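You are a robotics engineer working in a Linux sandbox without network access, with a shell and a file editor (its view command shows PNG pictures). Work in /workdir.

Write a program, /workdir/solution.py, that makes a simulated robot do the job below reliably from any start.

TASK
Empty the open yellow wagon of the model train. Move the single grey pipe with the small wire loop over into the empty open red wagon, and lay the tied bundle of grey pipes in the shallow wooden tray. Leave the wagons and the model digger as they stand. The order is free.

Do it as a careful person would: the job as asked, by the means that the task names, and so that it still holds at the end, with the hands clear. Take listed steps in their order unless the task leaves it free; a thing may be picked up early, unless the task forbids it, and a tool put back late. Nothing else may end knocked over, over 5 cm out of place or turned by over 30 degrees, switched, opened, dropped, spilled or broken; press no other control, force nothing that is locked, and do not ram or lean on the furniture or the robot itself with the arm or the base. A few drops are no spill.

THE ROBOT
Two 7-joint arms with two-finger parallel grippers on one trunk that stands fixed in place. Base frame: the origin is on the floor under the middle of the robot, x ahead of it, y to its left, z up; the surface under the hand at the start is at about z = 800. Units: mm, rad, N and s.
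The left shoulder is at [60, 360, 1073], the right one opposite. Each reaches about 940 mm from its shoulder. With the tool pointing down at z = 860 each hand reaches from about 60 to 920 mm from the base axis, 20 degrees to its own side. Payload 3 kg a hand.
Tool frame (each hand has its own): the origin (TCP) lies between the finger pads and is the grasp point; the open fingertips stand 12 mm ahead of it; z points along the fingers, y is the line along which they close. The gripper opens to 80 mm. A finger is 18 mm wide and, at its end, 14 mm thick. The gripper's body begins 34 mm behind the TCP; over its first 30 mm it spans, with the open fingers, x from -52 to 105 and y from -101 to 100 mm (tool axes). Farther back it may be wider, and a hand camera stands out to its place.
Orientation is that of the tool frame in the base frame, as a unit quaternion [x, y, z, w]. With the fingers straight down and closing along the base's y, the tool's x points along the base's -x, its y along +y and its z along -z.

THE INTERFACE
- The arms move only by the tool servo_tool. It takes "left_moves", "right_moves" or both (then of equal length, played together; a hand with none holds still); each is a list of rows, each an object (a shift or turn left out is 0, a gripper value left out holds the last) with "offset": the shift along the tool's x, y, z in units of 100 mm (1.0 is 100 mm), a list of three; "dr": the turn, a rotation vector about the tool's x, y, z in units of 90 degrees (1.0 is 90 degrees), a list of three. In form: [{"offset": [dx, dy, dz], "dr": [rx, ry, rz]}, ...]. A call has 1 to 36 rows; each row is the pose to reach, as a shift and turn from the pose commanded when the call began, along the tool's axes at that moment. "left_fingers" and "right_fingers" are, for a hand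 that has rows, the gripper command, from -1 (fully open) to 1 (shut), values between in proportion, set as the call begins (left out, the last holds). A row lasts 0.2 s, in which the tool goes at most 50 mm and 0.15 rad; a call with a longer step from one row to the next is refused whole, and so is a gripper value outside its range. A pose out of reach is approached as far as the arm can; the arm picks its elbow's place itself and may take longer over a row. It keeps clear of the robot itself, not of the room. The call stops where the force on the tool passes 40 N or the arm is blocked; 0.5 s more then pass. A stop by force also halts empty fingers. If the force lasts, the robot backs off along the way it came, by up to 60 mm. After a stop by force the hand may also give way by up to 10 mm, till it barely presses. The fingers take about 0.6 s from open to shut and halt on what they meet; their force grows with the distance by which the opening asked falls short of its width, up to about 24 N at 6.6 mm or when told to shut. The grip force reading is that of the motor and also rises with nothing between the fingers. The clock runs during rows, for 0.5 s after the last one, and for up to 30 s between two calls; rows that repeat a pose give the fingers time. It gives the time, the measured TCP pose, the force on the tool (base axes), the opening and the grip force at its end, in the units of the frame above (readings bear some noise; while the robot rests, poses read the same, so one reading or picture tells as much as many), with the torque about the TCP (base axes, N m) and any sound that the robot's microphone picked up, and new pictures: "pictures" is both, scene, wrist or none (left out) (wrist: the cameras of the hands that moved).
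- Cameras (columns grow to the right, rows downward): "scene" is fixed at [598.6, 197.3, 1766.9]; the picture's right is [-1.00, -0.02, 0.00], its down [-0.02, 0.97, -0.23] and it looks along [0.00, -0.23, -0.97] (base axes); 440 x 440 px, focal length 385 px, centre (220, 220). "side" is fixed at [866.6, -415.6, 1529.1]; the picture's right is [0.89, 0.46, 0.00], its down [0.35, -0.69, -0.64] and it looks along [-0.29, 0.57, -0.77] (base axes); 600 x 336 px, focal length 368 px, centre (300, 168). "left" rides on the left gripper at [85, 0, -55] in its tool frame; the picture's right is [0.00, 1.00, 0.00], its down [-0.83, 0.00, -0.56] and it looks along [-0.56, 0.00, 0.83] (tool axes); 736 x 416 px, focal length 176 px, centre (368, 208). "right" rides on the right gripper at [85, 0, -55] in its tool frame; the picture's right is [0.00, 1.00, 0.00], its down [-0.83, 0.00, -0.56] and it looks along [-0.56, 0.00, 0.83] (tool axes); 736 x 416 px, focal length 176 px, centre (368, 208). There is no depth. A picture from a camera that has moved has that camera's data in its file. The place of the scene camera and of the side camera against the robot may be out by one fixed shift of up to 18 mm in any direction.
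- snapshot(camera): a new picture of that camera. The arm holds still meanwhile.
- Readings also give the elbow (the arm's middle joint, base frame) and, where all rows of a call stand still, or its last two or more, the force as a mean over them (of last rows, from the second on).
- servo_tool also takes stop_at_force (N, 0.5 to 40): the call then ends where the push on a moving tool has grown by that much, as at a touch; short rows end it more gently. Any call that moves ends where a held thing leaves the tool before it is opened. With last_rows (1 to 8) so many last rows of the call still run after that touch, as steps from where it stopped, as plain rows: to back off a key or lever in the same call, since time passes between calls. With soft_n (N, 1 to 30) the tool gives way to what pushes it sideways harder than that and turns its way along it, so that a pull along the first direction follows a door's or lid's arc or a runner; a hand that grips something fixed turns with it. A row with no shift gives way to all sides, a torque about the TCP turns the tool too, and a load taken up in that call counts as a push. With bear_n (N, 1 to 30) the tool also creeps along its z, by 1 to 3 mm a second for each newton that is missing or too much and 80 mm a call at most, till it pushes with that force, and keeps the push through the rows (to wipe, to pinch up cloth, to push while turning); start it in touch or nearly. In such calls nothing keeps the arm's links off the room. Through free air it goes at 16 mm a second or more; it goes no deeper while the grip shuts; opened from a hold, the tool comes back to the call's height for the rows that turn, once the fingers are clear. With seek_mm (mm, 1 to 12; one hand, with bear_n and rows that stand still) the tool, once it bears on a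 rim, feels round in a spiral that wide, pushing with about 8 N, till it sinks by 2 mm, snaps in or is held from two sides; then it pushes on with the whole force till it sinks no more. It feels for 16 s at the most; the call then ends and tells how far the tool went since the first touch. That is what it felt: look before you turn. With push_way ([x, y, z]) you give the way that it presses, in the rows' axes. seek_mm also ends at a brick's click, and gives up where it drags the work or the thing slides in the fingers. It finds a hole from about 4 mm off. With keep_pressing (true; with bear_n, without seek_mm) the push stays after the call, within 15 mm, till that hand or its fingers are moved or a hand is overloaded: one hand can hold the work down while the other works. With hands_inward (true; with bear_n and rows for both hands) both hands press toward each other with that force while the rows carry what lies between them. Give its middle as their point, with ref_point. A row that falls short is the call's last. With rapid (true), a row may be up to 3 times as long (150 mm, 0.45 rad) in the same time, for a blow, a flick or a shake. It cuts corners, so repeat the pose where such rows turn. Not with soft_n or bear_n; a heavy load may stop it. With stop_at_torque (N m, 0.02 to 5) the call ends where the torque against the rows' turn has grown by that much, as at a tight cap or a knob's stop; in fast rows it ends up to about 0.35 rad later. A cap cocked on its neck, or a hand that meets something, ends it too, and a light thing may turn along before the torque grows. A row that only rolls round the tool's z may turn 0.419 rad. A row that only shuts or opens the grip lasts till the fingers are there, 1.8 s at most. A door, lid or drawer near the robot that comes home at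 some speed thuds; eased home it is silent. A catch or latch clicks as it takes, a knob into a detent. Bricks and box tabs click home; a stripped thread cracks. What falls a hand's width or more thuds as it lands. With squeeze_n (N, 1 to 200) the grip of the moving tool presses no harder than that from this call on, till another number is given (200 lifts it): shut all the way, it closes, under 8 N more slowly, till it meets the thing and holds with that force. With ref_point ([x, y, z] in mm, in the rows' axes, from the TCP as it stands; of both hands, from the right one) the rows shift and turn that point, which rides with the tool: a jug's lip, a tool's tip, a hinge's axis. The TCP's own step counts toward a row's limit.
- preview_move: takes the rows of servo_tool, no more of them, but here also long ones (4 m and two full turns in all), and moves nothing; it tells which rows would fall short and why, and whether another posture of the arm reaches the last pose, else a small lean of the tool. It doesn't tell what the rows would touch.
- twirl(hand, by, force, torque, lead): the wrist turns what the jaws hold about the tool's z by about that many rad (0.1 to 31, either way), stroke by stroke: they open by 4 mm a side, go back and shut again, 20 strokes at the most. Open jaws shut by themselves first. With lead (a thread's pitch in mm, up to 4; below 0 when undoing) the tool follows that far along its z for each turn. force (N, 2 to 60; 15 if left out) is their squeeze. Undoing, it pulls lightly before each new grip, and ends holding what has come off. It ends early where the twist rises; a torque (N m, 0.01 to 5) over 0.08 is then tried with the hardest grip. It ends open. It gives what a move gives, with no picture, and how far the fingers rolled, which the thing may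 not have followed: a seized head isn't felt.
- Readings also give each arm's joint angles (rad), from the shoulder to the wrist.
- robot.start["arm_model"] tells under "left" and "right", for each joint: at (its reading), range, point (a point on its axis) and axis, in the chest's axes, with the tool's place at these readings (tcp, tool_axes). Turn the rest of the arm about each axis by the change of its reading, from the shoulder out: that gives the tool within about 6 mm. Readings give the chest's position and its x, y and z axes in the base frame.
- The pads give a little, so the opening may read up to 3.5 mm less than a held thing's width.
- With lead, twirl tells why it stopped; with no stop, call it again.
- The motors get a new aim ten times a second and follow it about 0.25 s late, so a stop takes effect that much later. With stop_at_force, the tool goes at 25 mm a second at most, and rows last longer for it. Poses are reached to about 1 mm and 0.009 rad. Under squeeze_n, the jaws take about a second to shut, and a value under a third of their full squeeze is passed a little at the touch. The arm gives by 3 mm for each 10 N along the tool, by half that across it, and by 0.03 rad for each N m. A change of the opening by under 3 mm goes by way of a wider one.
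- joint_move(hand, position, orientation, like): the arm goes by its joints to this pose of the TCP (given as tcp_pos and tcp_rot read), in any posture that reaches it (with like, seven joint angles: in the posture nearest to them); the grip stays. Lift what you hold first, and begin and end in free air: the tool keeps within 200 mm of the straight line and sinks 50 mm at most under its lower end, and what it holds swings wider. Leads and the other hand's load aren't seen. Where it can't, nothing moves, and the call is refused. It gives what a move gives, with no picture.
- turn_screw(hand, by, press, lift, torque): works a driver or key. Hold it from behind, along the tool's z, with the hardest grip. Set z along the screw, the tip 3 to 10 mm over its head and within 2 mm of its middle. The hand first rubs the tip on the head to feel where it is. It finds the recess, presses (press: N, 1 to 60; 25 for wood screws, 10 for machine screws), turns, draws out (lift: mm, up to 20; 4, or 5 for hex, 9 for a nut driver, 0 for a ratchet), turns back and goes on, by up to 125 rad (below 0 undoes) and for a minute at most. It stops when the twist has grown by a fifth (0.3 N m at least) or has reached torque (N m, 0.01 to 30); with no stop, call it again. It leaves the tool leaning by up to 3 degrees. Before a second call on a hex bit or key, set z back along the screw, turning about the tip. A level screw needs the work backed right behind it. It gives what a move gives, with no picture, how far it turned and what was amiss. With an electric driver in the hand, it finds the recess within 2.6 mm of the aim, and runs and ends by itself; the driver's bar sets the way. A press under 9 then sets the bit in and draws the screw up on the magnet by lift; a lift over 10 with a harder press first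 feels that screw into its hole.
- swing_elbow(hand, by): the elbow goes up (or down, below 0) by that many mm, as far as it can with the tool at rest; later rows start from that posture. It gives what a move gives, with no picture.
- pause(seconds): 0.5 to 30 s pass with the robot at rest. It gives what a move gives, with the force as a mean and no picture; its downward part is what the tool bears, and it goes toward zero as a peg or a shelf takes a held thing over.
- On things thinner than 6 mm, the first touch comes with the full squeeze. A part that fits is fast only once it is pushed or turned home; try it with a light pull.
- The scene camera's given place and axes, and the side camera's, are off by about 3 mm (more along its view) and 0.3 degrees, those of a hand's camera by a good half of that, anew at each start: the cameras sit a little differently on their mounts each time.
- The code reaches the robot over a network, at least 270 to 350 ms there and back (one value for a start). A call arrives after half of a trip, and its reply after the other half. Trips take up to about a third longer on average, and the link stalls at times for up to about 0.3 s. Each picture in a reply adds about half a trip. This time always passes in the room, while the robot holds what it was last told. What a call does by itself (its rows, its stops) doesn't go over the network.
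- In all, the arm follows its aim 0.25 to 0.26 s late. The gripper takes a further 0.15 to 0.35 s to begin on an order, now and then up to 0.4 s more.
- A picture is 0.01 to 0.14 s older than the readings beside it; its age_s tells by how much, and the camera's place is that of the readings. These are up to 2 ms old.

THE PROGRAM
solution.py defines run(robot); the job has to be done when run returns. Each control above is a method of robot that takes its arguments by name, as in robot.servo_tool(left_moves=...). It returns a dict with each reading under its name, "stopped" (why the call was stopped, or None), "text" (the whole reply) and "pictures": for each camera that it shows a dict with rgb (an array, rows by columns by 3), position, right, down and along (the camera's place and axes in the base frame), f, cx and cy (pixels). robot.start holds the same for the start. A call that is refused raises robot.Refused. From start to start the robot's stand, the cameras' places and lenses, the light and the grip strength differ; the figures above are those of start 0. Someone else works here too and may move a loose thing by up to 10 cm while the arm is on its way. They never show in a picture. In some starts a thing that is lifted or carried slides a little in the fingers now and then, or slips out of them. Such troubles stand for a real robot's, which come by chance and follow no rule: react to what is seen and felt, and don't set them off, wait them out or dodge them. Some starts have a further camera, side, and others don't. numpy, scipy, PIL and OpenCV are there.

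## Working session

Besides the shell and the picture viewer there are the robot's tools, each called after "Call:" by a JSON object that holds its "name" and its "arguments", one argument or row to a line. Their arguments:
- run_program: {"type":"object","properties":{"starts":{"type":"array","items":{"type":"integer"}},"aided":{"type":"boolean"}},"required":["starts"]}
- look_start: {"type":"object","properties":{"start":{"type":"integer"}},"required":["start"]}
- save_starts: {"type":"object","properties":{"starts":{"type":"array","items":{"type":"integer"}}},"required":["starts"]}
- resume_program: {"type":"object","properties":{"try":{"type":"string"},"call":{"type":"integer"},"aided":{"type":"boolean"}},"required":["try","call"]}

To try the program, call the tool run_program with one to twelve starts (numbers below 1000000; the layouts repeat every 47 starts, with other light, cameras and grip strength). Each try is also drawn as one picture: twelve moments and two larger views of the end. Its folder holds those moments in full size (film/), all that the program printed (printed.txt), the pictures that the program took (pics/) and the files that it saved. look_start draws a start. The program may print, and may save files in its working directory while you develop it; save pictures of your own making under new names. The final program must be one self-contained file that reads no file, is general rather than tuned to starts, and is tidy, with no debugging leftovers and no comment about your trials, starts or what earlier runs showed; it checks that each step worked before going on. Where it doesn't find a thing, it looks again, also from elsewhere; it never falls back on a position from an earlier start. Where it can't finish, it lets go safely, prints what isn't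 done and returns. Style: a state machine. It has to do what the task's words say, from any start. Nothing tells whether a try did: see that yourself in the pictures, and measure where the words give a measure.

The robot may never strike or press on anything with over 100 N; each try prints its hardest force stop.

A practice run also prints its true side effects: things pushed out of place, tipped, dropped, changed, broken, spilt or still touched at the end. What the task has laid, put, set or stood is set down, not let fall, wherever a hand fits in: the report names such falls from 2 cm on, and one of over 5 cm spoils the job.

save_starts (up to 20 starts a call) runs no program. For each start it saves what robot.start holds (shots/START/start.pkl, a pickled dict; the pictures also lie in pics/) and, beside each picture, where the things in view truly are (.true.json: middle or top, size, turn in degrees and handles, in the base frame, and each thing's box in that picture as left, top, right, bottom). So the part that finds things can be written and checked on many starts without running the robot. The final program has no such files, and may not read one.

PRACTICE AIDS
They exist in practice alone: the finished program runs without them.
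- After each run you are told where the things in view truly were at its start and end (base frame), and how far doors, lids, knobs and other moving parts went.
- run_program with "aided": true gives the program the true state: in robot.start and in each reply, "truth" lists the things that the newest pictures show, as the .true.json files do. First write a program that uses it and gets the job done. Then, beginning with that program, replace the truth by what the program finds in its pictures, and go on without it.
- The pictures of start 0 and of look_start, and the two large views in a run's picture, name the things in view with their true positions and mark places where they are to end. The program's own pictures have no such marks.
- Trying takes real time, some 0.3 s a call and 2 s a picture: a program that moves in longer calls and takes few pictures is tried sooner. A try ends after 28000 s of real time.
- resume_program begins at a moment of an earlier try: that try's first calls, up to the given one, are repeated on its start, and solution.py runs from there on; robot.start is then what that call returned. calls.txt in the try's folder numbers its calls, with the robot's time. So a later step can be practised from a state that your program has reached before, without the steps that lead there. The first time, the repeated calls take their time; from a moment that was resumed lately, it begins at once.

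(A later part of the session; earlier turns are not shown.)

View /workdir/runs/004_start0/film.png

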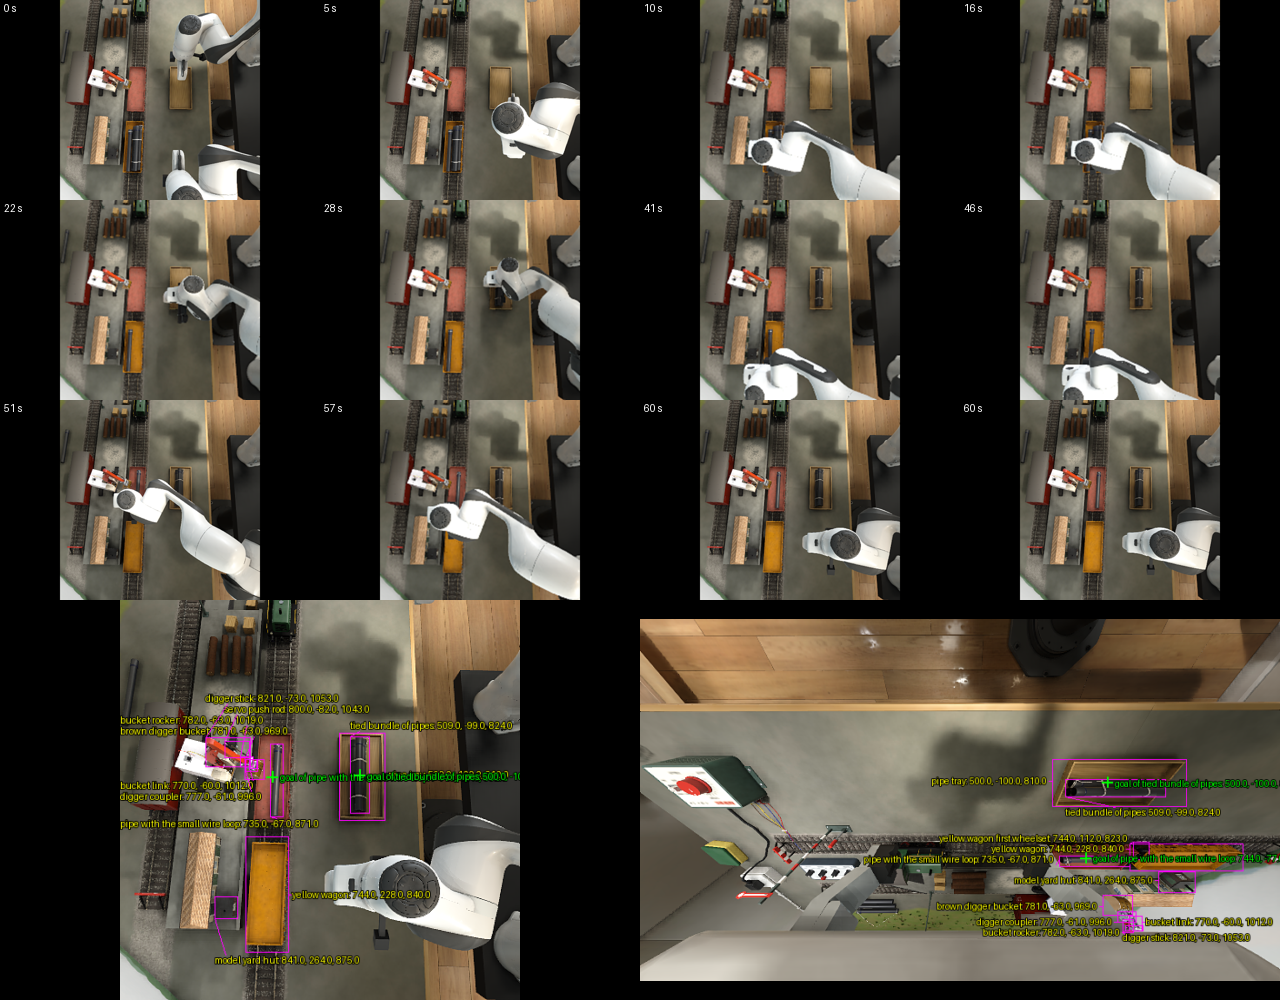

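```bash
cd /workdir; python3 - <<'E'
s=open('solution.py').read()
s="import builtins\n_f=open('out.txt','w')\ndef print(*a): builtins.print(*a,file=_f,flush=True)\n"+s
open('solution.py','w').write(s)
E
cp solution.py dev/aided1.py
```

```text
(no output)
```

Call:
{"name": "run_program", "arguments": {
  "starts": [1,2,3,4,5,6,7,8,9,10,11,12],
  "aided": true
}}

```text
start 1: the program ran to its end; ended at 62 s after 26 calls; force stops 0; side effects: none; picture: runs/005_start1/film.png
truly, at the start (base frame, mm): pipe with the small wire loop middle [763.0, 195.0, 871.0], turned -90.0 degrees; red wagon bed top [744.0, -126.0, 852.0], turned -90.0 degrees; tied bundle of pipes middle [727.0, 183.0, 872.0], turned -90.0 degrees; pipe tray top [500.0, -150.0, 803.0], turned -90.0 degrees; bucket link middle [770.0, -110.0, 1012.0], turned to 0.0 degrees (shut 0.0, open 80.0); bucket rocker middle [782.0, -113.0, 1019.0], turned to -0.0 degrees (shut 0.0, open 80.0); digger coupler middle [777.0, -111.0, 996.0], turned to -0.0 degrees (shut 0.0, open 22.0); servo push rod middle [800.0, -132.0, 1043.0], turned to 0.0 degrees (shut 0.0, open 80.0); brown digger bucket middle [781.0, -113.0, 969.0], turned -117.0 degrees; pipe tray middle [500.0, -150.0, 810.0], turned -90.0 degrees; digger stick middle [821.0, -123.0, 1053.0], turned to -0.0 degrees (shut 0.0, open 28.0); red wagon first wheelset middle [744.0, -241.0, 823.0], turned to 0.0 degrees (shut 0.0, open 360.0); red wagon second wheelset middle [744.0, -188.0, 823.0], turned to 0.0 degrees (shut 0.0, open 360.0); red wagon middle [744.0, -125.0, 840.0], turned -90.0 degrees; digger boom middle [867.0, -134.0, 991.0], turned to 20.0 degrees (shut 0.0, open 24.0); red wagon third wheelset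 middle [744.0, -64.0, 823.0], turned to 0.0 degrees (shut 0.0, open 360.0)
truly, at the end (base frame, mm): pipe with the small wire loop middle [737.0, -116.0, 871.0], turned -90.0 degrees; red wagon bed top [744.0, -127.0, 852.0], turned -90.0 degrees; tied bundle of pipes middle [509.0, -149.0, 824.0], turned -90.0 degrees; pipe tray top [500.0, -150.0, 803.0], turned -90.0 degrees; yellow wagon middle [744.0, 178.0, 840.0], turned -90.0 degrees; yellow wagon third wheelset middle [744.0, 239.0, 823.0], turned to 0.1 degrees (shut 0.0, open 360.0); yellow wagon fourth wheelset middle [744.0, 291.0, 823.0], turned to 0.1 degrees (shut 0.0, open 360.0); yellow wagon first wheelset middle [744.0, 62.0, 823.0], turned to 0.1 degrees (shut 0.0, open 360.0); model yard hut middle [841.0, 214.0, 875.0], turned -90.0 degrees; red wagon fourth wheelset middle [744.0, -12.0, 823.0], turned to 0.7 degrees (shut 0.0, open 360.0); bucket link middle [770.0, -110.0, 1012.0], turned to 0.0 degrees (shut 0.0, open 80.0); digger coupler middle [777.0, -111.0, 996.0], turned to -0.0 degrees (shut 0.0, open 22.0); brown digger bucket middle [781.0, -113.0, 969.0], turned -117.0 degrees; bucket rocker middle [782.0, -113.0, 1019.0], turned to -0.0 degrees (shut 0.0, open 80.0); red wagon third wheelset middle [744.0, -64.0, 823.0], turned to 0.7 degrees (shut 0.0, open 360.0); pipe tray middle [500.0, -150.0, 810.0], turned -90.0 degrees
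truly, parts that move: bucket link turns from 0 (shut) to 80 (open) degrees: 0 at the start, 0 to 0 on the way, 0 at the end; bucket rocker turns from 0 (shut) to 80 (open) degrees: -0 at the start, -0 to -0 on the way, -0 at the end; digger coupler turns from 0 (shut) to 22 (open) degrees: -0 at the start, -0 to -0 on the way, -0 at the end; servo push rod turns from 0 (shut) to 80 (open) degrees: 0 at the start, 0 to 0 on the way, 0 at the end; digger stick turns from 0 (shut) to 28 (open) degrees: -0 at the start, -0 to -0 on the way, -0 at the end; red wagon first wheelset turns from 0 (shut) to 360 (open) degrees: 0 at the start, 0 to 0 on the way, 0 at the end; red wagon second wheelset turns from 0 (shut) to 360 (open) degrees: 0 at the start, 0 to 0 on the way, 0 at the end; digger boom turns from 0 (shut) to 24 (open) degrees: 20 at the start, 20 to 20 on the way, 20 at the end

start 2: the program crashed; ended at 21 s after 8 calls; force stops 0; side effects: pipe bundle is still touched; picture: runs/005_start2/film.png
truly, at the start (base frame, mm): pipe with the small wire loop middle [663.0, 245.0, 871.0], turned -90.0 degrees; red wagon bed top [644.0, -76.0, 852.0], turned -90.0 degrees; tied bundle of pipes middle [627.0, 233.0, 872.0], turned -90.0 degrees; pipe tray top [400.0, -100.0, 803.0], turned -90.0 degrees; servo push rod middle [700.0, -82.0, 1043.0], turned to 0.0 degrees (shut 0.0, open 80.0); servo horn middle [721.0, -86.0, 1061.0], turned to -0.0 degrees (shut 0.0, open 80.0); digger stick middle [721.0, -73.0, 1053.0], turned to -0.0 degrees (shut 0.0, open 28.0); bucket rocker middle [682.0, -63.0, 1019.0], turned to -0.0 degrees (shut 0.0, open 80.0); bucket link middle [670.0, -60.0, 1012.0], turned to 0.0 degrees (shut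 0.0, open 80.0); digger coupler middle [677.0, -61.0, 996.0], turned to -0.0 degrees (shut 0.0, open 22.0); lifting hook middle [658.0, -57.0, 983.0], turned to -0.0 degrees (shut 0.0, open 70.0); brown digger bucket middle [681.0, -63.0, 969.0], turned -117.0 degrees; digger boom middle [767.0, -84.0, 991.0], turned to 20.0 degrees (shut 0.0, open 24.0); red wagon coupling loop middle [644.0, -221.0, 833.0], turned to -0.0 degrees (shut 0.0, open 50.0); red wagon first wheelset middle [644.0, -191.0, 823.0], turned to 0.0 degrees (shut 0.0, open 360.0); red wagon second wheelset middle [644.0, -138.0, 823.0], turned to 0.0 degrees (shut 0.0, open 360.0)
truly, at the end (base frame, mm): pipe with the small wire loop middle [663.0, 245.0, 871.0], turned -90.0 degrees; red wagon bed top [644.0, -76.0, 852.0], turned -90.0 degrees; tied bundle of pipes middle [628.0, 232.0, 909.0], turned -90.0 degrees; pipe tray top [400.0, -100.0, 803.0], turned -90.0 degrees; yellow wagon middle [644.0, 228.0, 840.0], turned -90.0 degrees; model yard hut middle [741.0, 264.0, 875.0], turned -90.0 degrees; yellow wagon fourth wheelset middle [644.0, 341.0, 823.0], turned to 0.9 degrees (shut 0.0, open 360.0); yellow wagon first wheelset middle [644.0, 112.0, 823.0], turned to 0.9 degrees (shut 0.0, open 360.0); model goods shed middle [805.0, 199.0, 884.0], turned -90.0 degrees; lifting hook middle [658.0, -57.0, 983.0], turned to -0.0 degrees (shut 0.0, open 70.0); brown digger bucket middle [681.0, -63.0, 969.0], turned -117.0 degrees; digger coupler middle [677.0, -61.0, 996.0], turned to -0.0 degrees (shut 0.0, open 22.0); bucket link middle [670.0, -60.0, 1012.0], turned to 0.0 degrees (shut 0.0, open 80.0); bucket rocker middle [682.0, -63.0, 1019.0], turned to -0.0 degrees (shut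 0.0, open 80.0); red wagon middle [644.0, -75.0, 840.0], turned -90.0 degrees; servo push rod middle [700.0, -82.0, 1043.0], turned to 0.0 degrees (shut 0.0, open 80.0)
truly, parts that move: servo push rod turns from 0 (shut) to 80 (open) degrees: 0 at the start, 0 to 0 on the way, 0 at the end; servo horn turns from 0 (shut) to 80 (open) degrees: -0 at the start, -0 to -0 on the way, -0 at the end; digger stick turns from 0 (shut) to 28 (open) degrees: -0 at the start, -0 to -0 on the way, -0 at the end; bucket rocker turns from 0 (shut) to 80 (open) degrees: -0 at the start, -0 to -0 on the way, -0 at the end; bucket link turns from 0 (shut) to 80 (open) degrees: 0 at the start, 0 to 0 on the way, 0 at the end; digger coupler turns from 0 (shut) to 22 (open) degrees: -0 at the start, -0 to -0 on the way, -0 at the end; lifting hook turns from 0 (shut) to 70 (open) degrees: -0 at the start, -0 to -0 on the way, -0 at the end; digger boom turns from 0 (shut) to 24 (open) degrees: 20 at the start, 20 to 20 on the way, 20 at the end
Traceback (most recent call last):
  File "solution.py", line 64, in run
    t=C('pipe tray')
  File "solution.py", line 44, in <lambda>
    C=lambda n: np.array(K[n]['centre'])
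                         ~^^^
KeyError: 'pipe tray'

start 3: the program crashed; ended at 18 s after 8 calls; force stops 0; side effects: pipe bundle is still touched; picture: runs/005_start3/film.png
truly, at the start (base frame, mm): pipe with the small wire loop middle [713.0, 245.0, 871.0], turned -90.0 degrees; red wagon bed top [694.0, -76.0, 852.0], turned -90.0 degrees; tied bundle of pipes middle [677.0, 233.0, 872.0], turned -90.0 degrees; pipe tray top [450.0, -100.0, 803.0], turned -90.0 degrees; bucket link middle [720.0, -60.0, 1012.0], turned to 0.0 degrees (shut 0.0, open 80.0); lifting hook middle [708.0, -57.0, 983.0], turned to -0.0 degrees (shut 0.0, open 70.0); bucket rocker middle [732.0, -63.0, 1019.0], turned to -0.0 degrees (shut 0.0, open 80.0); digger coupler middle [727.0, -61.0, 996.0], turned to -0.0 degrees (shut 0.0, open 22.0); servo push rod middle [750.0, -82.0, 1043.0], turned to 0.0 degrees (shut 0.0, open 80.0); brown digger bucket middle [731.0, -63.0, 969.0], turned -117.0 degrees; digger stick middle [771.0, -73.0, 1053.0], turned to -0.0 degrees (shut 0.0, open 28.0); yellow wagon middle [694.0, 228.0, 840.0], turned -90.0 degrees; model yard hut middle [791.0, 264.0, 875.0], turned -90.0 degrees; red wagon middle [694.0, -75.0, 840.0], turned -90.0 degrees; digger boom middle [817.0, -84.0, 991.0], turned to 20.0 degrees (shut 0.0, open 24.0); red wagon second wheelset middle [694.0, -138.0, 823.0], turned to 0.0 degrees (shut 0.0, open 360.0)
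truly, at the end (base frame, mm): pipe with the small wire loop middle [713.0, 245.0, 871.0], turned -89.0 degrees; red wagon bed top [694.0, -76.0, 852.0], turned -90.0 degrees; tied bundle of pipes middle [677.0, 233.0, 909.0], turned -90.0 degrees; pipe tray top [450.0, -100.0, 803.0], turned -90.0 degrees; yellow wagon middle [694.0, 228.0, 840.0], turned -90.0 degrees; model yard hut middle [791.0, 264.0, 875.0], turned -90.0 degrees; yellow wagon first wheelset middle [694.0, 112.0, 823.0], turned to 1.2 degrees (shut 0.0, open 360.0); yellow wagon coupling loop middle [694.0, 81.0, 833.0], turned to -0.0 degrees (shut 0.0, open 50.0); model goods shed middle [855.0, 199.0, 884.0], turned -90.0 degrees; brown digger bucket middle [731.0, -63.0, 969.0], turned -117.0 degrees; digger coupler middle [727.0, -61.0, 996.0], turned to -0.0 degrees (shut 0.0, open 22.0); bucket link middle [720.0, -60.0, 1012.0], turned to 0.0 degrees (shut 0.0, open 80.0); bucket rocker middle [732.0, -63.0, 1019.0], turned to -0.0 degrees (shut 0.0, open 80.0); red wagon middle [694.0, -75.0, 840.0], turned -90.0 degrees; servo push rod middle [750.0, -82.0, 1043.0], turned to 0.0 degrees (shut 0.0, open 80.0); digger stick middle [771.0, -73.0, 1053.0], turned to -0.0 degrees (shut 0.0, open 28.0)
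truly, parts that move: bucket link turns from 0 (shut) to 80 (open) degrees: 0 at the start, 0 to 0 on the way, 0 at the end; lifting hook turns from 0 (shut) to 70 (open) degrees: -0 at the start, -0 to -0 on the way, -0 at the end; bucket rocker turns from 0 (shut) to 80 (open) degrees: -0 at the start, -0 to -0 on the way, -0 at the end; digger coupler turns from 0 (shut) to 22 (open) degrees: -0 at the start, -0 to -0 on the way, -0 at the end; servo push rod turns from 0 (shut) to 80 (open) degrees: 0 at the start, 0 to 0 on the way, 0 at the end; digger stick turns from 0 (shut) to 28 (open) degrees: -0 at the start, -0 to -0 on the way, -0 at the end; digger boom turns from 0 (shut) to 24 (open) degrees: 20 at the start, 20 to 20 on the way, 20 at the end; red wagon second wheelset turns from 0 (shut) to 360 (open) degrees: 0 at the start, 0 to 0 on the way, 0 at the end
Traceback (most recent call last):
  File "solution.py", line 64, in run
    t=C('pipe tray')
  File "solution.py", line 44, in <lambda>
    C=lambda n: np.array(K[n]['centre'])
                         ~^^^
KeyError: 'pipe tray'

start 4: the program crashed; ended at 18 s after 8 calls; force stops 0; side effects: pipe bundle is still touched; picture: runs/005_start4/film.png
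truly, at the start (base frame, mm): pipe with the small wire loop middle [713.0, 195.0, 871.0], turned -90.0 degrees; red wagon bed top [694.0, -126.0, 852.0], turned -90.0 degrees; tied bundle of pipes middle [677.0, 183.0, 872.0], turned -90.0 degrees; pipe tray top [450.0, -150.0, 803.0], turned -90.0 degrees; servo push rod middle [750.0, -132.0, 1043.0], turned to 0.0 degrees (shut 0.0, open 80.0); servo horn middle [771.0, -136.0, 1061.0], turned to -0.0 degrees (shut 0.0, open 80.0); bucket link middle [720.0, -110.0, 1012.0], turned to 0.0 degrees (shut 0.0, open 80.0); bucket rocker middle [732.0, -113.0, 1019.0], turned to -0.0 degrees (shut 0.0, open 80.0); digger coupler middle [727.0, -111.0, 996.0], turned to -0.0 degrees (shut 0.0, open 22.0); digger stick middle [771.0, -123.0, 1053.0], turned to -0.0 degrees (shut 0.0, open 28.0); lifting hook middle [708.0, -107.0, 983.0], turned to -0.0 degrees (shut 0.0, open 70.0); brown digger bucket middle [731.0, -113.0, 969.0], turned -117.0 degrees; stick push rod middle [806.0, -130.0, 1073.0], turned to 0.0 degrees (shut 0.0, open 80.0); digger boom middle [817.0, -134.0, 991.0], turned to 20.0 degrees (shut 0.0, open 24.0); yellow wagon fourth wheelset middle [694.0, 291.0, 823.0], turned to -0.0 degrees (shut 0.0, open 360.0); red wagon coupling loop middle [694.0, -272.0, 833.0], turned to -0.0 degrees (shut 0.0, open 50.0)
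truly, at the end (base frame, mm): pipe with the small wire loop middle [712.0, 195.0, 871.0], turned -90.0 degrees; red wagon bed top [694.0, -126.0, 852.0], turned -90.0 degrees; tied bundle of pipes middle [677.0, 183.0, 908.0], turned -90.0 degrees; pipe tray top [450.0, -150.0, 803.0], turned -90.0 degrees; yellow wagon middle [694.0, 178.0, 840.0], turned -90.0 degrees; model yard hut middle [791.0, 214.0, 875.0], turned -90.0 degrees; yellow wagon first wheelset middle [694.0, 62.0, 823.0], turned to 0.6 degrees (shut 0.0, open 360.0); model goods shed middle [855.0, 149.0, 884.0], turned -90.0 degrees; brown digger bucket middle [731.0, -113.0, 969.0], turned -117.0 degrees; digger coupler middle [727.0, -111.0, 996.0], turned to -0.0 degrees (shut 0.0, open 22.0); bucket link middle [720.0, -110.0, 1012.0], turned to 0.0 degrees (shut 0.0, open 80.0); bucket rocker middle [732.0, -113.0, 1019.0], turned to -0.0 degrees (shut 0.0, open 80.0); red wagon middle [694.0, -125.0, 840.0], turned -90.0 degrees; servo push rod middle [750.0, -132.0, 1043.0], turned to 0.0 degrees (shut 0.0, open 80.0); digger stick middle [771.0, -123.0, 1053.0], turned to -0.0 degrees (shut 0.0, open 28.0); digger boom middle [817.0, -134.0, 991.0], turned to 20.0 degrees (shut 0.0, open 24.0)
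truly, parts that move: servo push rod turns from 0 (shut) to 80 (open) degrees: 0 at the start, 0 to 0 on the way, 0 at the end; servo horn turns from 0 (shut) to 80 (open) degrees: -0 at the start, -0 to -0 on the way, -0 at the end; bucket link turns from 0 (shut) to 80 (open) degrees: 0 at the start, 0 to 0 on the way, 0 at the end; bucket rocker turns from 0 (shut) to 80 (open) degrees: -0 at the start, -0 to -0 on the way, -0 at the end; digger coupler turns from 0 (shut) to 22 (open) degrees: -0 at the start, -0 to -0 on the way, -0 at the end; digger stick turns from 0 (shut) to 28 (open) degrees: -0 at the start, -0 to -0 on the way, -0 at the end; lifting hook turns from 0 (shut) to 70 (open) degrees: -0 at the start, -0 to -0 on the way, -0 at the end; stick push rod turns from 0 (shut) to 80 (open) degrees: 0 at the start, 0 to 0 on the way, 0 at the end
Traceback (most recent call last):
  File "solution.py", line 64, in run
    t=C('pipe tray')
  File "solution.py", line 44, in <lambda>
    C=lambda n: np.array(K[n]['centre'])
                         ~^^^
KeyError: 'pipe tray'

start 5: the program crashed; ended at 17 s after 8 calls; force stops 0; side effects: pipe bundle is still touched; picture: runs/005_start5/film.png
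truly, at the start (base frame, mm): pipe with the small wire loop middle [663.0, 195.0, 871.0], turned -90.0 degrees; red wagon bed top [644.0, -126.0, 852.0], turned -90.0 degrees; tied bundle of pipes middle [627.0, 183.0, 872.0], turned -90.0 degrees; pipe tray top [400.0, -150.0, 803.0], turned -90.0 degrees; bucket link middle [670.0, -110.0, 1012.0], turned to 0.0 degrees (shut 0.0, open 80.0); lifting hook middle [658.0, -107.0, 983.0], turned to -0.0 degrees (shut 0.0, open 70.0); bucket rocker middle [682.0, -113.0, 1019.0], turned to -0.0 degrees (shut 0.0, open 80.0); servo push rod middle [700.0, -132.0, 1043.0], turned to 0.0 degrees (shut 0.0, open 80.0); digger coupler middle [677.0, -111.0, 996.0], turned to -0.0 degrees (shut 0.0, open 22.0); brown digger bucket middle [681.0, -113.0, 969.0], turned -117.0 degrees; servo horn middle [721.0, -136.0, 1061.0], turned to -0.0 degrees (shut 0.0, open 80.0); digger stick middle [721.0, -123.0, 1053.0], turned to -0.0 degrees (shut 0.0, open 28.0); stick push rod middle [756.0, -130.0, 1073.0], turned to 0.0 degrees (shut 0.0, open 80.0); digger boom middle [767.0, -134.0, 991.0], turned to 20.0 degrees (shut 0.0, open 24.0); red wagon middle [644.0, -125.0, 840.0], turned -90.0 degrees; red wagon coupling loop middle [644.0, -271.0, 833.0], turned to -0.0 degrees (shut 0.0, open 50.0)
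truly, at the end (base frame, mm): pipe with the small wire loop middle [663.0, 195.0, 871.0], turned -90.0 degrees; red wagon bed top [644.0, -126.0, 852.0], turned -90.0 degrees; tied bundle of pipes middle [628.0, 184.0, 912.0], turned -89.0 degrees; pipe tray top [400.0, -150.0, 803.0], turned -90.0 degrees; yellow wagon middle [644.0, 178.0, 840.0], turned -90.0 degrees; model yard hut middle [741.0, 214.0, 875.0], turned -90.0 degrees; yellow wagon first wheelset middle [644.0, 62.0, 823.0], turned to -0.4 degrees (shut 0.0, open 360.0); yellow wagon coupling loop middle [644.0, 32.0, 833.0], turned to -0.0 degrees (shut 0.0, open 50.0); model goods shed middle [805.0, 149.0, 884.0], turned -90.0 degrees; lifting hook middle [658.0, -107.0, 983.0], turned to -0.0 degrees (shut 0.0, open 70.0); brown digger bucket middle [681.0, -113.0, 969.0], turned -117.0 degrees; digger coupler middle [677.0, -111.0, 996.0], turned to -0.0 degrees (shut 0.0, open 22.0); bucket link middle [670.0, -110.0, 1012.0], turned to 0.0 degrees (shut 0.0, open 80.0); bucket rocker middle [682.0, -113.0, 1019.0], turned to -0.0 degrees (shut 0.0, open 80.0); red wagon middle [644.0, -125.0, 840.0], turned -90.0 degrees; servo push rod middle [700.0, -132.0, 1043.0], turned to 0.0 degrees (shut 0.0, open 80.0)
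truly, parts that move: bucket link turns from 0 (shut) to 80 (open) degrees: 0 at the start, 0 to 0 on the way, 0 at the end; lifting hook turns from 0 (shut) to 70 (open) degrees: -0 at the start, -0 to -0 on the way, -0 at the end; bucket rocker turns from 0 (shut) to 80 (open) degrees: -0 at the start, -0 to -0 on the way, -0 at the end; servo push rod turns from 0 (shut) to 80 (open) degrees: 0 at the start, 0 to 0 on the way, 0 at the end; digger coupler turns from 0 (shut) to 22 (open) degrees: -0 at the start, -0 to -0 on the way, -0 at the end; servo horn turns from 0 (shut) to 80 (open) degrees: -0 at the start, -0 to -0 on the way, -0 at the end; digger stick turns from 0 (shut) to 28 (open) degrees: -0 at the start, -0 to -0 on the way, -0 at the end; stick push rod turns from 0 (shut) to 80 (open) degrees: 0 at the start, 0 to 0 on the way, 0 at the end
Traceback (most recent call last):
  File "solution.py", line 64, in run
    t=C('pipe tray')
  File "solution.py", line 44, in <lambda>
    C=lambda n: np.array(K[n]['centre'])
                         ~^^^
KeyError: 'pipe tray'

start 6: the program ran to its end; ended at 62 s after 26 calls; force stops 0; side effects: none; picture: runs/005_start6/film.png
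truly, at the start (base frame, mm): pipe with the small wire loop middle [763.0, 245.0, 871.0], turned -90.0 degrees; red wagon bed top [744.0, -76.0, 852.0], turned -90.0 degrees; tied bundle of pipes middle [727.0, 233.0, 872.0], turned -90.0 degrees; pipe tray top [500.0, -100.0, 803.0], turned -90.0 degrees; servo push rod middle [800.0, -82.0, 1043.0], turned to 0.0 degrees (shut 0.0, open 80.0); bucket link middle [770.0, -60.0, 1012.0], turned to 0.0 degrees (shut 0.0, open 80.0); bucket rocker middle [782.0, -63.0, 1019.0], turned to -0.0 degrees (shut 0.0, open 80.0); lifting hook middle [758.0, -57.0, 983.0], turned to -0.0 degrees (shut 0.0, open 70.0); digger coupler middle [777.0, -61.0, 996.0], turned to -0.0 degrees (shut 0.0, open 22.0); digger stick middle [821.0, -73.0, 1053.0], turned to -0.0 degrees (shut 0.0, open 28.0); brown digger bucket middle [781.0, -63.0, 969.0], turned -117.0 degrees; yellow wagon middle [744.0, 228.0, 840.0], turned -90.0 degrees; yellow wagon third wheelset middle [744.0, 289.0, 823.0], turned to -0.0 degrees (shut 0.0, open 360.0); digger boom middle [867.0, -84.0, 991.0], turned to 20.0 degrees (shut 0.0, open 24.0); yellow wagon second wheelset middle [744.0, 165.0, 823.0], turned to -0.0 degrees (shut 0.0, open 360.0); red wagon coupling loop middle [744.0, -222.0, 833.0], turned to -0.0 degrees (shut 0.0, open 50.0)
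truly, at the end (base frame, mm): pipe with the small wire loop middle [736.0, -65.0, 871.0], turned -90.0 degrees; red wagon bed top [744.0, -77.0, 852.0], turned -90.0 degrees; tied bundle of pipes middle [500.0, -100.0, 824.0], turned -90.0 degrees; pipe tray top [500.0, -100.0, 803.0], turned -90.0 degrees; yellow wagon middle [744.0, 228.0, 840.0], turned -90.0 degrees; yellow wagon first wheelset middle [744.0, 112.0, 823.0], turned to 0.6 degrees (shut 0.0, open 360.0); yellow wagon third wheelset middle [744.0, 289.0, 823.0], turned to 0.6 degrees (shut 0.0, open 360.0); red wagon fourth wheelset middle [744.0, 38.0, 823.0], turned to 0.7 degrees (shut 0.0, open 360.0); lifting hook middle [758.0, -57.0, 983.0], turned to -0.0 degrees (shut 0.0, open 70.0); bucket link middle [770.0, -60.0, 1012.0], turned to 0.0 degrees (shut 0.0, open 80.0); digger coupler middle [777.0, -61.0, 996.0], turned to -0.0 degrees (shut 0.0, open 22.0); brown digger bucket middle [781.0, -63.0, 969.0], turned -117.0 degrees; pipe tray middle [500.0, -100.0, 810.0], turned -90.0 degrees; bucket rocker middle [782.0, -63.0, 1019.0], turned to -0.0 degrees (shut 0.0, open 80.0); model yard hut middle [841.0, 264.0, 875.0], turned -90.0 degrees; servo push rod middle [800.0, -82.0, 1043.0], turned to 0.0 degrees (shut 0.0, open 80.0)
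truly, parts that move: servo push rod turns from 0 (shut) to 80 (open) degrees: 0 at the start, 0 to 0 on the way, 0 at the end; bucket link turns from 0 (shut) to 80 (open) degrees: 0 at the start, 0 to 0 on the way, 0 at the end; bucket rocker turns from 0 (shut) to 80 (open) degrees: -0 at the start, -0 to -0 on the way, -0 at the end; lifting hook turns from 0 (shut) to 70 (open) degrees: -0 at the start, -0 to -0 on the way, -0 at the end; digger coupler turns from 0 (shut) to 22 (open) degrees: -0 at the start, -0 to -0 on the way, -0 at the end; digger stick turns from 0 (shut) to 28 (open) degrees: -0 at the start, -0 to -0 on the way, -0 at the end; yellow wagon third wheelset turns from 0 (shut) to 360 (open) degrees: -0 at the start, -0 to 0.6 on the way, 0.6 at the end; digger boom turns from 0 (shut) to 24 (open) degrees: 20 at the start, 20 to 20 on the way, 20 at the end

start 7: the program ran to its end; ended at 55 s after 26 calls; force stops 0; side effects: red wagon was pushed out of place; yellow wagon was pushed out of place; picture: runs/005_start7/film.png
truly, at the start (base frame, mm): pipe with the small wire loop middle [763.0, 195.0, 871.0], turned -90.0 degrees; red wagon bed top [744.0, -126.0, 852.0], turned -90.0 degrees; tied bundle of pipes middle [727.0, 183.0, 872.0], turned -90.0 degrees; pipe tray top [500.0, -150.0, 803.0], turned -90.0 degrees; servo push rod middle [800.0, -132.0, 1043.0], turned to 0.0 degrees (shut 0.0, open 80.0); bucket link middle [770.0, -110.0, 1012.0], turned to 0.0 degrees (shut 0.0, open 80.0); bucket rocker middle [782.0, -113.0, 1019.0], turned to -0.0 degrees (shut 0.0, open 80.0); lifting hook middle [758.0, -107.0, 983.0], turned to -0.0 degrees (shut 0.0, open 70.0); digger coupler middle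 [777.0, -111.0, 996.0], turned to -0.0 degrees (shut 0.0, open 22.0); yellow wagon fourth wheelset middle [744.0, 291.0, 823.0], turned to -0.0 degrees (shut 0.0, open 360.0); digger stick middle [821.0, -123.0, 1053.0], turned to -0.0 degrees (shut 0.0, open 28.0); yellow wagon third wheelset middle [744.0, 239.0, 823.0], turned to -0.0 degrees (shut 0.0, open 360.0); brown digger bucket middle [781.0, -113.0, 969.0], turned -117.0 degrees; yellow wagon middle [744.0, 178.0, 840.0], turned -90.0 degrees; red wagon coupling loop middle [744.0, -272.0, 833.0], turned to -0.0 degrees (shut 0.0, open 50.0); red wagon first wheelset middle [744.0, -241.0, 823.0], turned to 0.0 degrees (shut 0.0, open 360.0)
truly, at the end (base frame, mm): pipe with the small wire loop middle [778.0, 58.0, 871.0], turned -90.0 degrees; red wagon bed top [744.0, -249.0, 852.0], turned -90.0 degrees; tied bundle of pipes middle [736.0, 44.0, 872.0], turned -90.0 degrees; pipe tray top [500.0, -150.0, 803.0], turned -90.0 degrees; yellow wagon fourth wheelset middle [743.0, 153.0, 823.0], turned to 460.5 degrees (shut 0.0, open 360.0); yellow wagon third wheelset middle [744.0, 101.0, 823.0], turned to 582.8 degrees (shut 0.0, open 360.0); yellow wagon middle [744.0, 40.0, 840.0], turned -90.0 degrees; model yard hut middle [841.0, 214.0, 875.0], turned -90.0 degrees; bucket link middle [770.0, -110.0, 1012.0], turned to 0.0 degrees (shut 0.0, open 80.0); digger coupler middle [777.0, -111.0, 996.0], turned to -0.0 degrees (shut 0.0, open 22.0); brown digger bucket middle [781.0, -113.0, 969.0], turned -117.0 degrees; bucket rocker middle [782.0, -113.0, 1019.0], turned to -0.0 degrees (shut 0.0, open 80.0); pipe tray middle [500.0, -150.0, 810.0], turned -90.0 degrees; yellow wagon first wheelset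 middle [745.0, -76.0, 823.0], turned to 588.3 degrees (shut 0.0, open 360.0); model goods shed middle [905.0, 149.0, 884.0], turned -90.0 degrees; red wagon coupling loop middle [744.0, -394.0, 833.0], turned to -0.0 degrees (shut 0.0, open 50.0)
truly, parts that move: servo push rod turns from 0 (shut) to 80 (open) degrees: 0 at the start, 0 to 0 on the way, 0 at the end; bucket link turns from 0 (shut) to 80 (open) degrees: 0 at the start, 0 to 0 on the way, 0 at the end; bucket rocker turns from 0 (shut) to 80 (open) degrees: -0 at the start, -0 to -0 on the way, -0 at the end; lifting hook turns from 0 (shut) to 70 (open) degrees: -0 at the start, -0 to -0 on the way, -0 at the end; digger coupler turns from 0 (shut) to 22 (open) degrees: -0 at the start, -0 to -0 on the way, -0 at the end; yellow wagon fourth wheelset turns from 0 (shut) to 360 (open) degrees: -0 at the start, -2.8 to 460.5 on the way, 460.5 at the end; digger stick turns from 0 (shut) to 28 (open) degrees: -0 at the start, -0 to -0 on the way, -0 at the end; yellow wagon third wheelset turns from 0 (shut) to 360 (open) degrees: -0 at the start, -0 to 582.8 on the way, 582.8 at the end

start 8: the program crashed; ended at 17 s after 8 calls; force stops 0; side effects: pipe bundle is still touched; picture: runs/005_start8/film.png
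truly, at the start (base frame, mm): pipe with the small wire loop middle [663.0, 245.0, 871.0], turned -90.0 degrees; red wagon bed top [644.0, -76.0, 852.0], turned -90.0 degrees; tied bundle of pipes middle [627.0, 233.0, 872.0], turned -90.0 degrees; pipe tray top [400.0, -100.0, 803.0], turned -90.0 degrees; bucket link middle [670.0, -60.0, 1012.0], turned to 0.0 degrees (shut 0.0, open 80.0); servo push rod middle [700.0, -82.0, 1043.0], turned to 0.0 degrees (shut 0.0, open 80.0); bucket rocker middle [682.0, -63.0, 1019.0], turned to -0.0 degrees (shut 0.0, open 80.0); lifting hook middle [658.0, -57.0, 983.0], turned to -0.0 degrees (shut 0.0, open 70.0); digger coupler middle [677.0, -61.0, 996.0], turned to -0.0 degrees (shut 0.0, open 22.0); servo horn middle [721.0, -86.0, 1061.0], turned to -0.0 degrees (shut 0.0, open 80.0); digger stick middle [721.0, -73.0, 1053.0], turned to -0.0 degrees (shut 0.0, open 28.0); brown digger bucket middle [681.0, -63.0, 969.0], turned -117.0 degrees; model yard hut middle [741.0, 264.0, 875.0], turned -90.0 degrees; yellow wagon middle [644.0, 228.0, 840.0], turned -90.0 degrees; stick push rod middle [756.0, -80.0, 1073.0], turned to 0.0 degrees (shut 0.0, open 80.0); stick servo horn middle [754.0, -81.0, 1048.0], turned to -0.0 degrees (shut 0.0, open 80.0)
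truly, at the end (base frame, mm): pipe with the small wire loop middle [661.0, 245.0, 871.0], turned -90.0 degrees; red wagon bed top [644.0, -76.0, 852.0], turned -90.0 degrees; tied bundle of pipes middle [627.0, 233.0, 910.0], turned -90.0 degrees; pipe tray top [400.0, -100.0, 803.0], turned -90.0 degrees; yellow wagon middle [644.0, 228.0, 840.0], turned -90.0 degrees; model yard hut middle [741.0, 264.0, 875.0], turned -90.0 degrees; yellow wagon first wheelset middle [644.0, 112.0, 823.0], turned to -0.2 degrees (shut 0.0, open 360.0); yellow wagon coupling loop middle [644.0, 82.0, 833.0], turned to -0.0 degrees (shut 0.0, open 50.0); model goods shed middle [805.0, 199.0, 884.0], turned -90.0 degrees; brown digger bucket middle [681.0, -63.0, 969.0], turned -117.0 degrees; digger coupler middle [677.0, -61.0, 996.0], turned to -0.0 degrees (shut 0.0, open 22.0); bucket link middle [670.0, -60.0, 1012.0], turned to 0.0 degrees (shut 0.0, open 80.0); bucket rocker middle [682.0, -63.0, 1019.0], turned to -0.0 degrees (shut 0.0, open 80.0); red wagon middle [644.0, -75.0, 840.0], turned -90.0 degrees; servo push rod middle [700.0, -82.0, 1043.0], turned to 0.0 degrees (shut 0.0, open 80.0); digger stick middle [721.0, -73.0, 1053.0], turned to -0.0 degrees (shut 0.0, open 28.0)
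truly, parts that move: bucket link turns from 0 (shut) to 80 (open) degrees: 0 at the start, 0 to 0 on the way, 0 at the end; servo push rod turns from 0 (shut) to 80 (open) degrees: 0 at the start, 0 to 0 on the way, 0 at the end; bucket rocker turns from 0 (shut) to 80 (open) degrees: -0 at the start, -0 to -0 on the way, -0 at the end; lifting hook turns from 0 (shut) to 70 (open) degrees: -0 at the start, -0 to -0 on the way, -0 at the end; digger coupler turns from 0 (shut) to 22 (open) degrees: -0 at the start, -0 to -0 on the way, -0 at the end; servo horn turns from 0 (shut) to 80 (open) degrees: -0 at the start, -0 to -0 on the way, -0 at the end; digger stick turns from 0 (shut) to 28 (open) degrees: -0 at the start, -0 to -0 on the way, -0 at the end; stick push rod turns from 0 (shut) to 80 (open) degrees: 0 at the start, 0 to 0 on the way, 0 at the end
Traceback (most recent call last):
  File "solution.py", line 64, in run
    t=C('pipe tray')
  File "solution.py", line 44, in <lambda>
    C=lambda n: np.array(K[n]['centre'])
                         ~^^^
KeyError: 'pipe tray'

start 9: the program ran to its end; ended at 60 s after 26 calls; force stops 0; side effects: none; picture: runs/005_start9/film.png
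truly, at the start (base frame, mm): pipe with the small wire loop middle [713.0, 245.0, 871.0], turned -90.0 degrees; red wagon bed top [694.0, -76.0, 852.0], turned -90.0 degrees; tied bundle of pipes middle [677.0, 234.0, 872.0], turned -90.0 degrees; pipe tray top [450.0, -100.0, 803.0], turned -90.0 degrees; servo push rod middle [750.0, -82.0, 1043.0], turned to 0.0 degrees (shut 0.0, open 80.0); bucket link middle [720.0, -59.0, 1012.0], turned to 0.0 degrees (shut 0.0, open 80.0); lifting hook middle [708.0, -57.0, 983.0], turned to -0.0 degrees (shut 0.0, open 70.0); bucket rocker middle [732.0, -62.0, 1019.0], turned to -0.0 degrees (shut 0.0, open 80.0); red wagon coupling loop middle [694.0, -221.0, 833.0], turned to -0.0 degrees (shut 0.0, open 50.0); digger coupler middle [727.0, -61.0, 996.0], turned to -0.0 degrees (shut 0.0, open 22.0); brown digger bucket middle [731.0, -62.0, 969.0], turned -117.0 degrees; red wagon first wheelset middle [694.0, -191.0, 823.0], turned to 0.0 degrees (shut 0.0, open 360.0); digger stick middle [771.0, -73.0, 1053.0], turned to -0.0 degrees (shut 0.0, open 28.0); yellow wagon fourth wheelset middle [694.0, 341.0, 823.0], turned to -0.0 degrees (shut 0.0, open 360.0); digger boom middle [817.0, -83.0, 991.0], turned to 20.0 degrees (shut 0.0, open 24.0); red wagon middle [694.0, -75.0, 840.0], turned -90.0 degrees
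truly, at the end (base frame, mm): pipe with the small wire loop middle [686.0, -65.0, 871.0], turned -90.0 degrees; red wagon bed top [694.0, -76.0, 852.0], turned -90.0 degrees; tied bundle of pipes middle [451.0, -99.0, 824.0], turned -90.0 degrees; pipe tray top [450.0, -100.0, 803.0], turned -90.0 degrees; yellow wagon middle [695.0, 226.0, 840.0], turned -90.0 degrees; yellow wagon first wheelset middle [694.0, 111.0, 823.0], turned to 7.5 degrees (shut 0.0, open 360.0); yellow wagon fourth wheelset middle [695.0, 339.0, 823.0], turned to 7.4 degrees (shut 0.0, open 360.0); red wagon fourth wheelset middle [694.0, 38.0, 823.0], turned to 1.0 degrees (shut 0.0, open 360.0); bucket link middle [720.0, -59.0, 1012.0], turned to 0.0 degrees (shut 0.0, open 80.0); digger coupler middle [727.0, -61.0, 996.0], turned to -0.0 degrees (shut 0.0, open 22.0); model yard hut middle [791.0, 264.0, 875.0], turned -90.0 degrees; bucket rocker middle [732.0, -62.0, 1019.0], turned to -0.0 degrees (shut 0.0, open 80.0); brown digger bucket middle [731.0, -62.0, 969.0], turned -117.0 degrees; servo push rod middle [750.0, -82.0, 1043.0], turned to 0.0 degrees (shut 0.0, open 80.0); digger stick middle [771.0, -73.0, 1053.0], turned to -0.0 degrees (shut 0.0, open 28.0); pipe tray middle [450.0, -100.0, 810.0], turned -90.0 degrees
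truly, parts that move: servo push rod turns from 0 (shut) to 80 (open) degrees: 0 at the start, 0 to 0 on the way, 0 at the end; bucket link turns from 0 (shut) to 80 (open) degrees: 0 at the start, 0 to 0 on the way, 0 at the end; lifting hook turns from 0 (shut) to 70 (open) degrees: -0 at the start, -0 to -0 on the way, -0 at the end; bucket rocker turns from 0 (shut) to 80 (open) degrees: -0 at the start, -0 to -0 on the way, -0 at the end; red wagon coupling loop turns from 0 (shut) to 50 (open) degrees: -0 at the start, -0 to -0 on the way, -0 at the end; digger coupler turns from 0 (shut) to 22 (open) degrees: -0 at the start, -0 to -0 on the way, -0 at the end; red wagon first wheelset turns from 0 (shut) to 360 (open) degrees: 0 at the start, 0 to 0 on the way, 0 at the end; digger stick turns from 0 (shut) to 28 (open) degrees: -0 at the start, -0 to -0 on the way, -0 at the end

start 10: the program crashed; ended at 17 s after 8 calls; force stops 0; side effects: pipe bundle is still touched; picture: runs/005_start10/film.png
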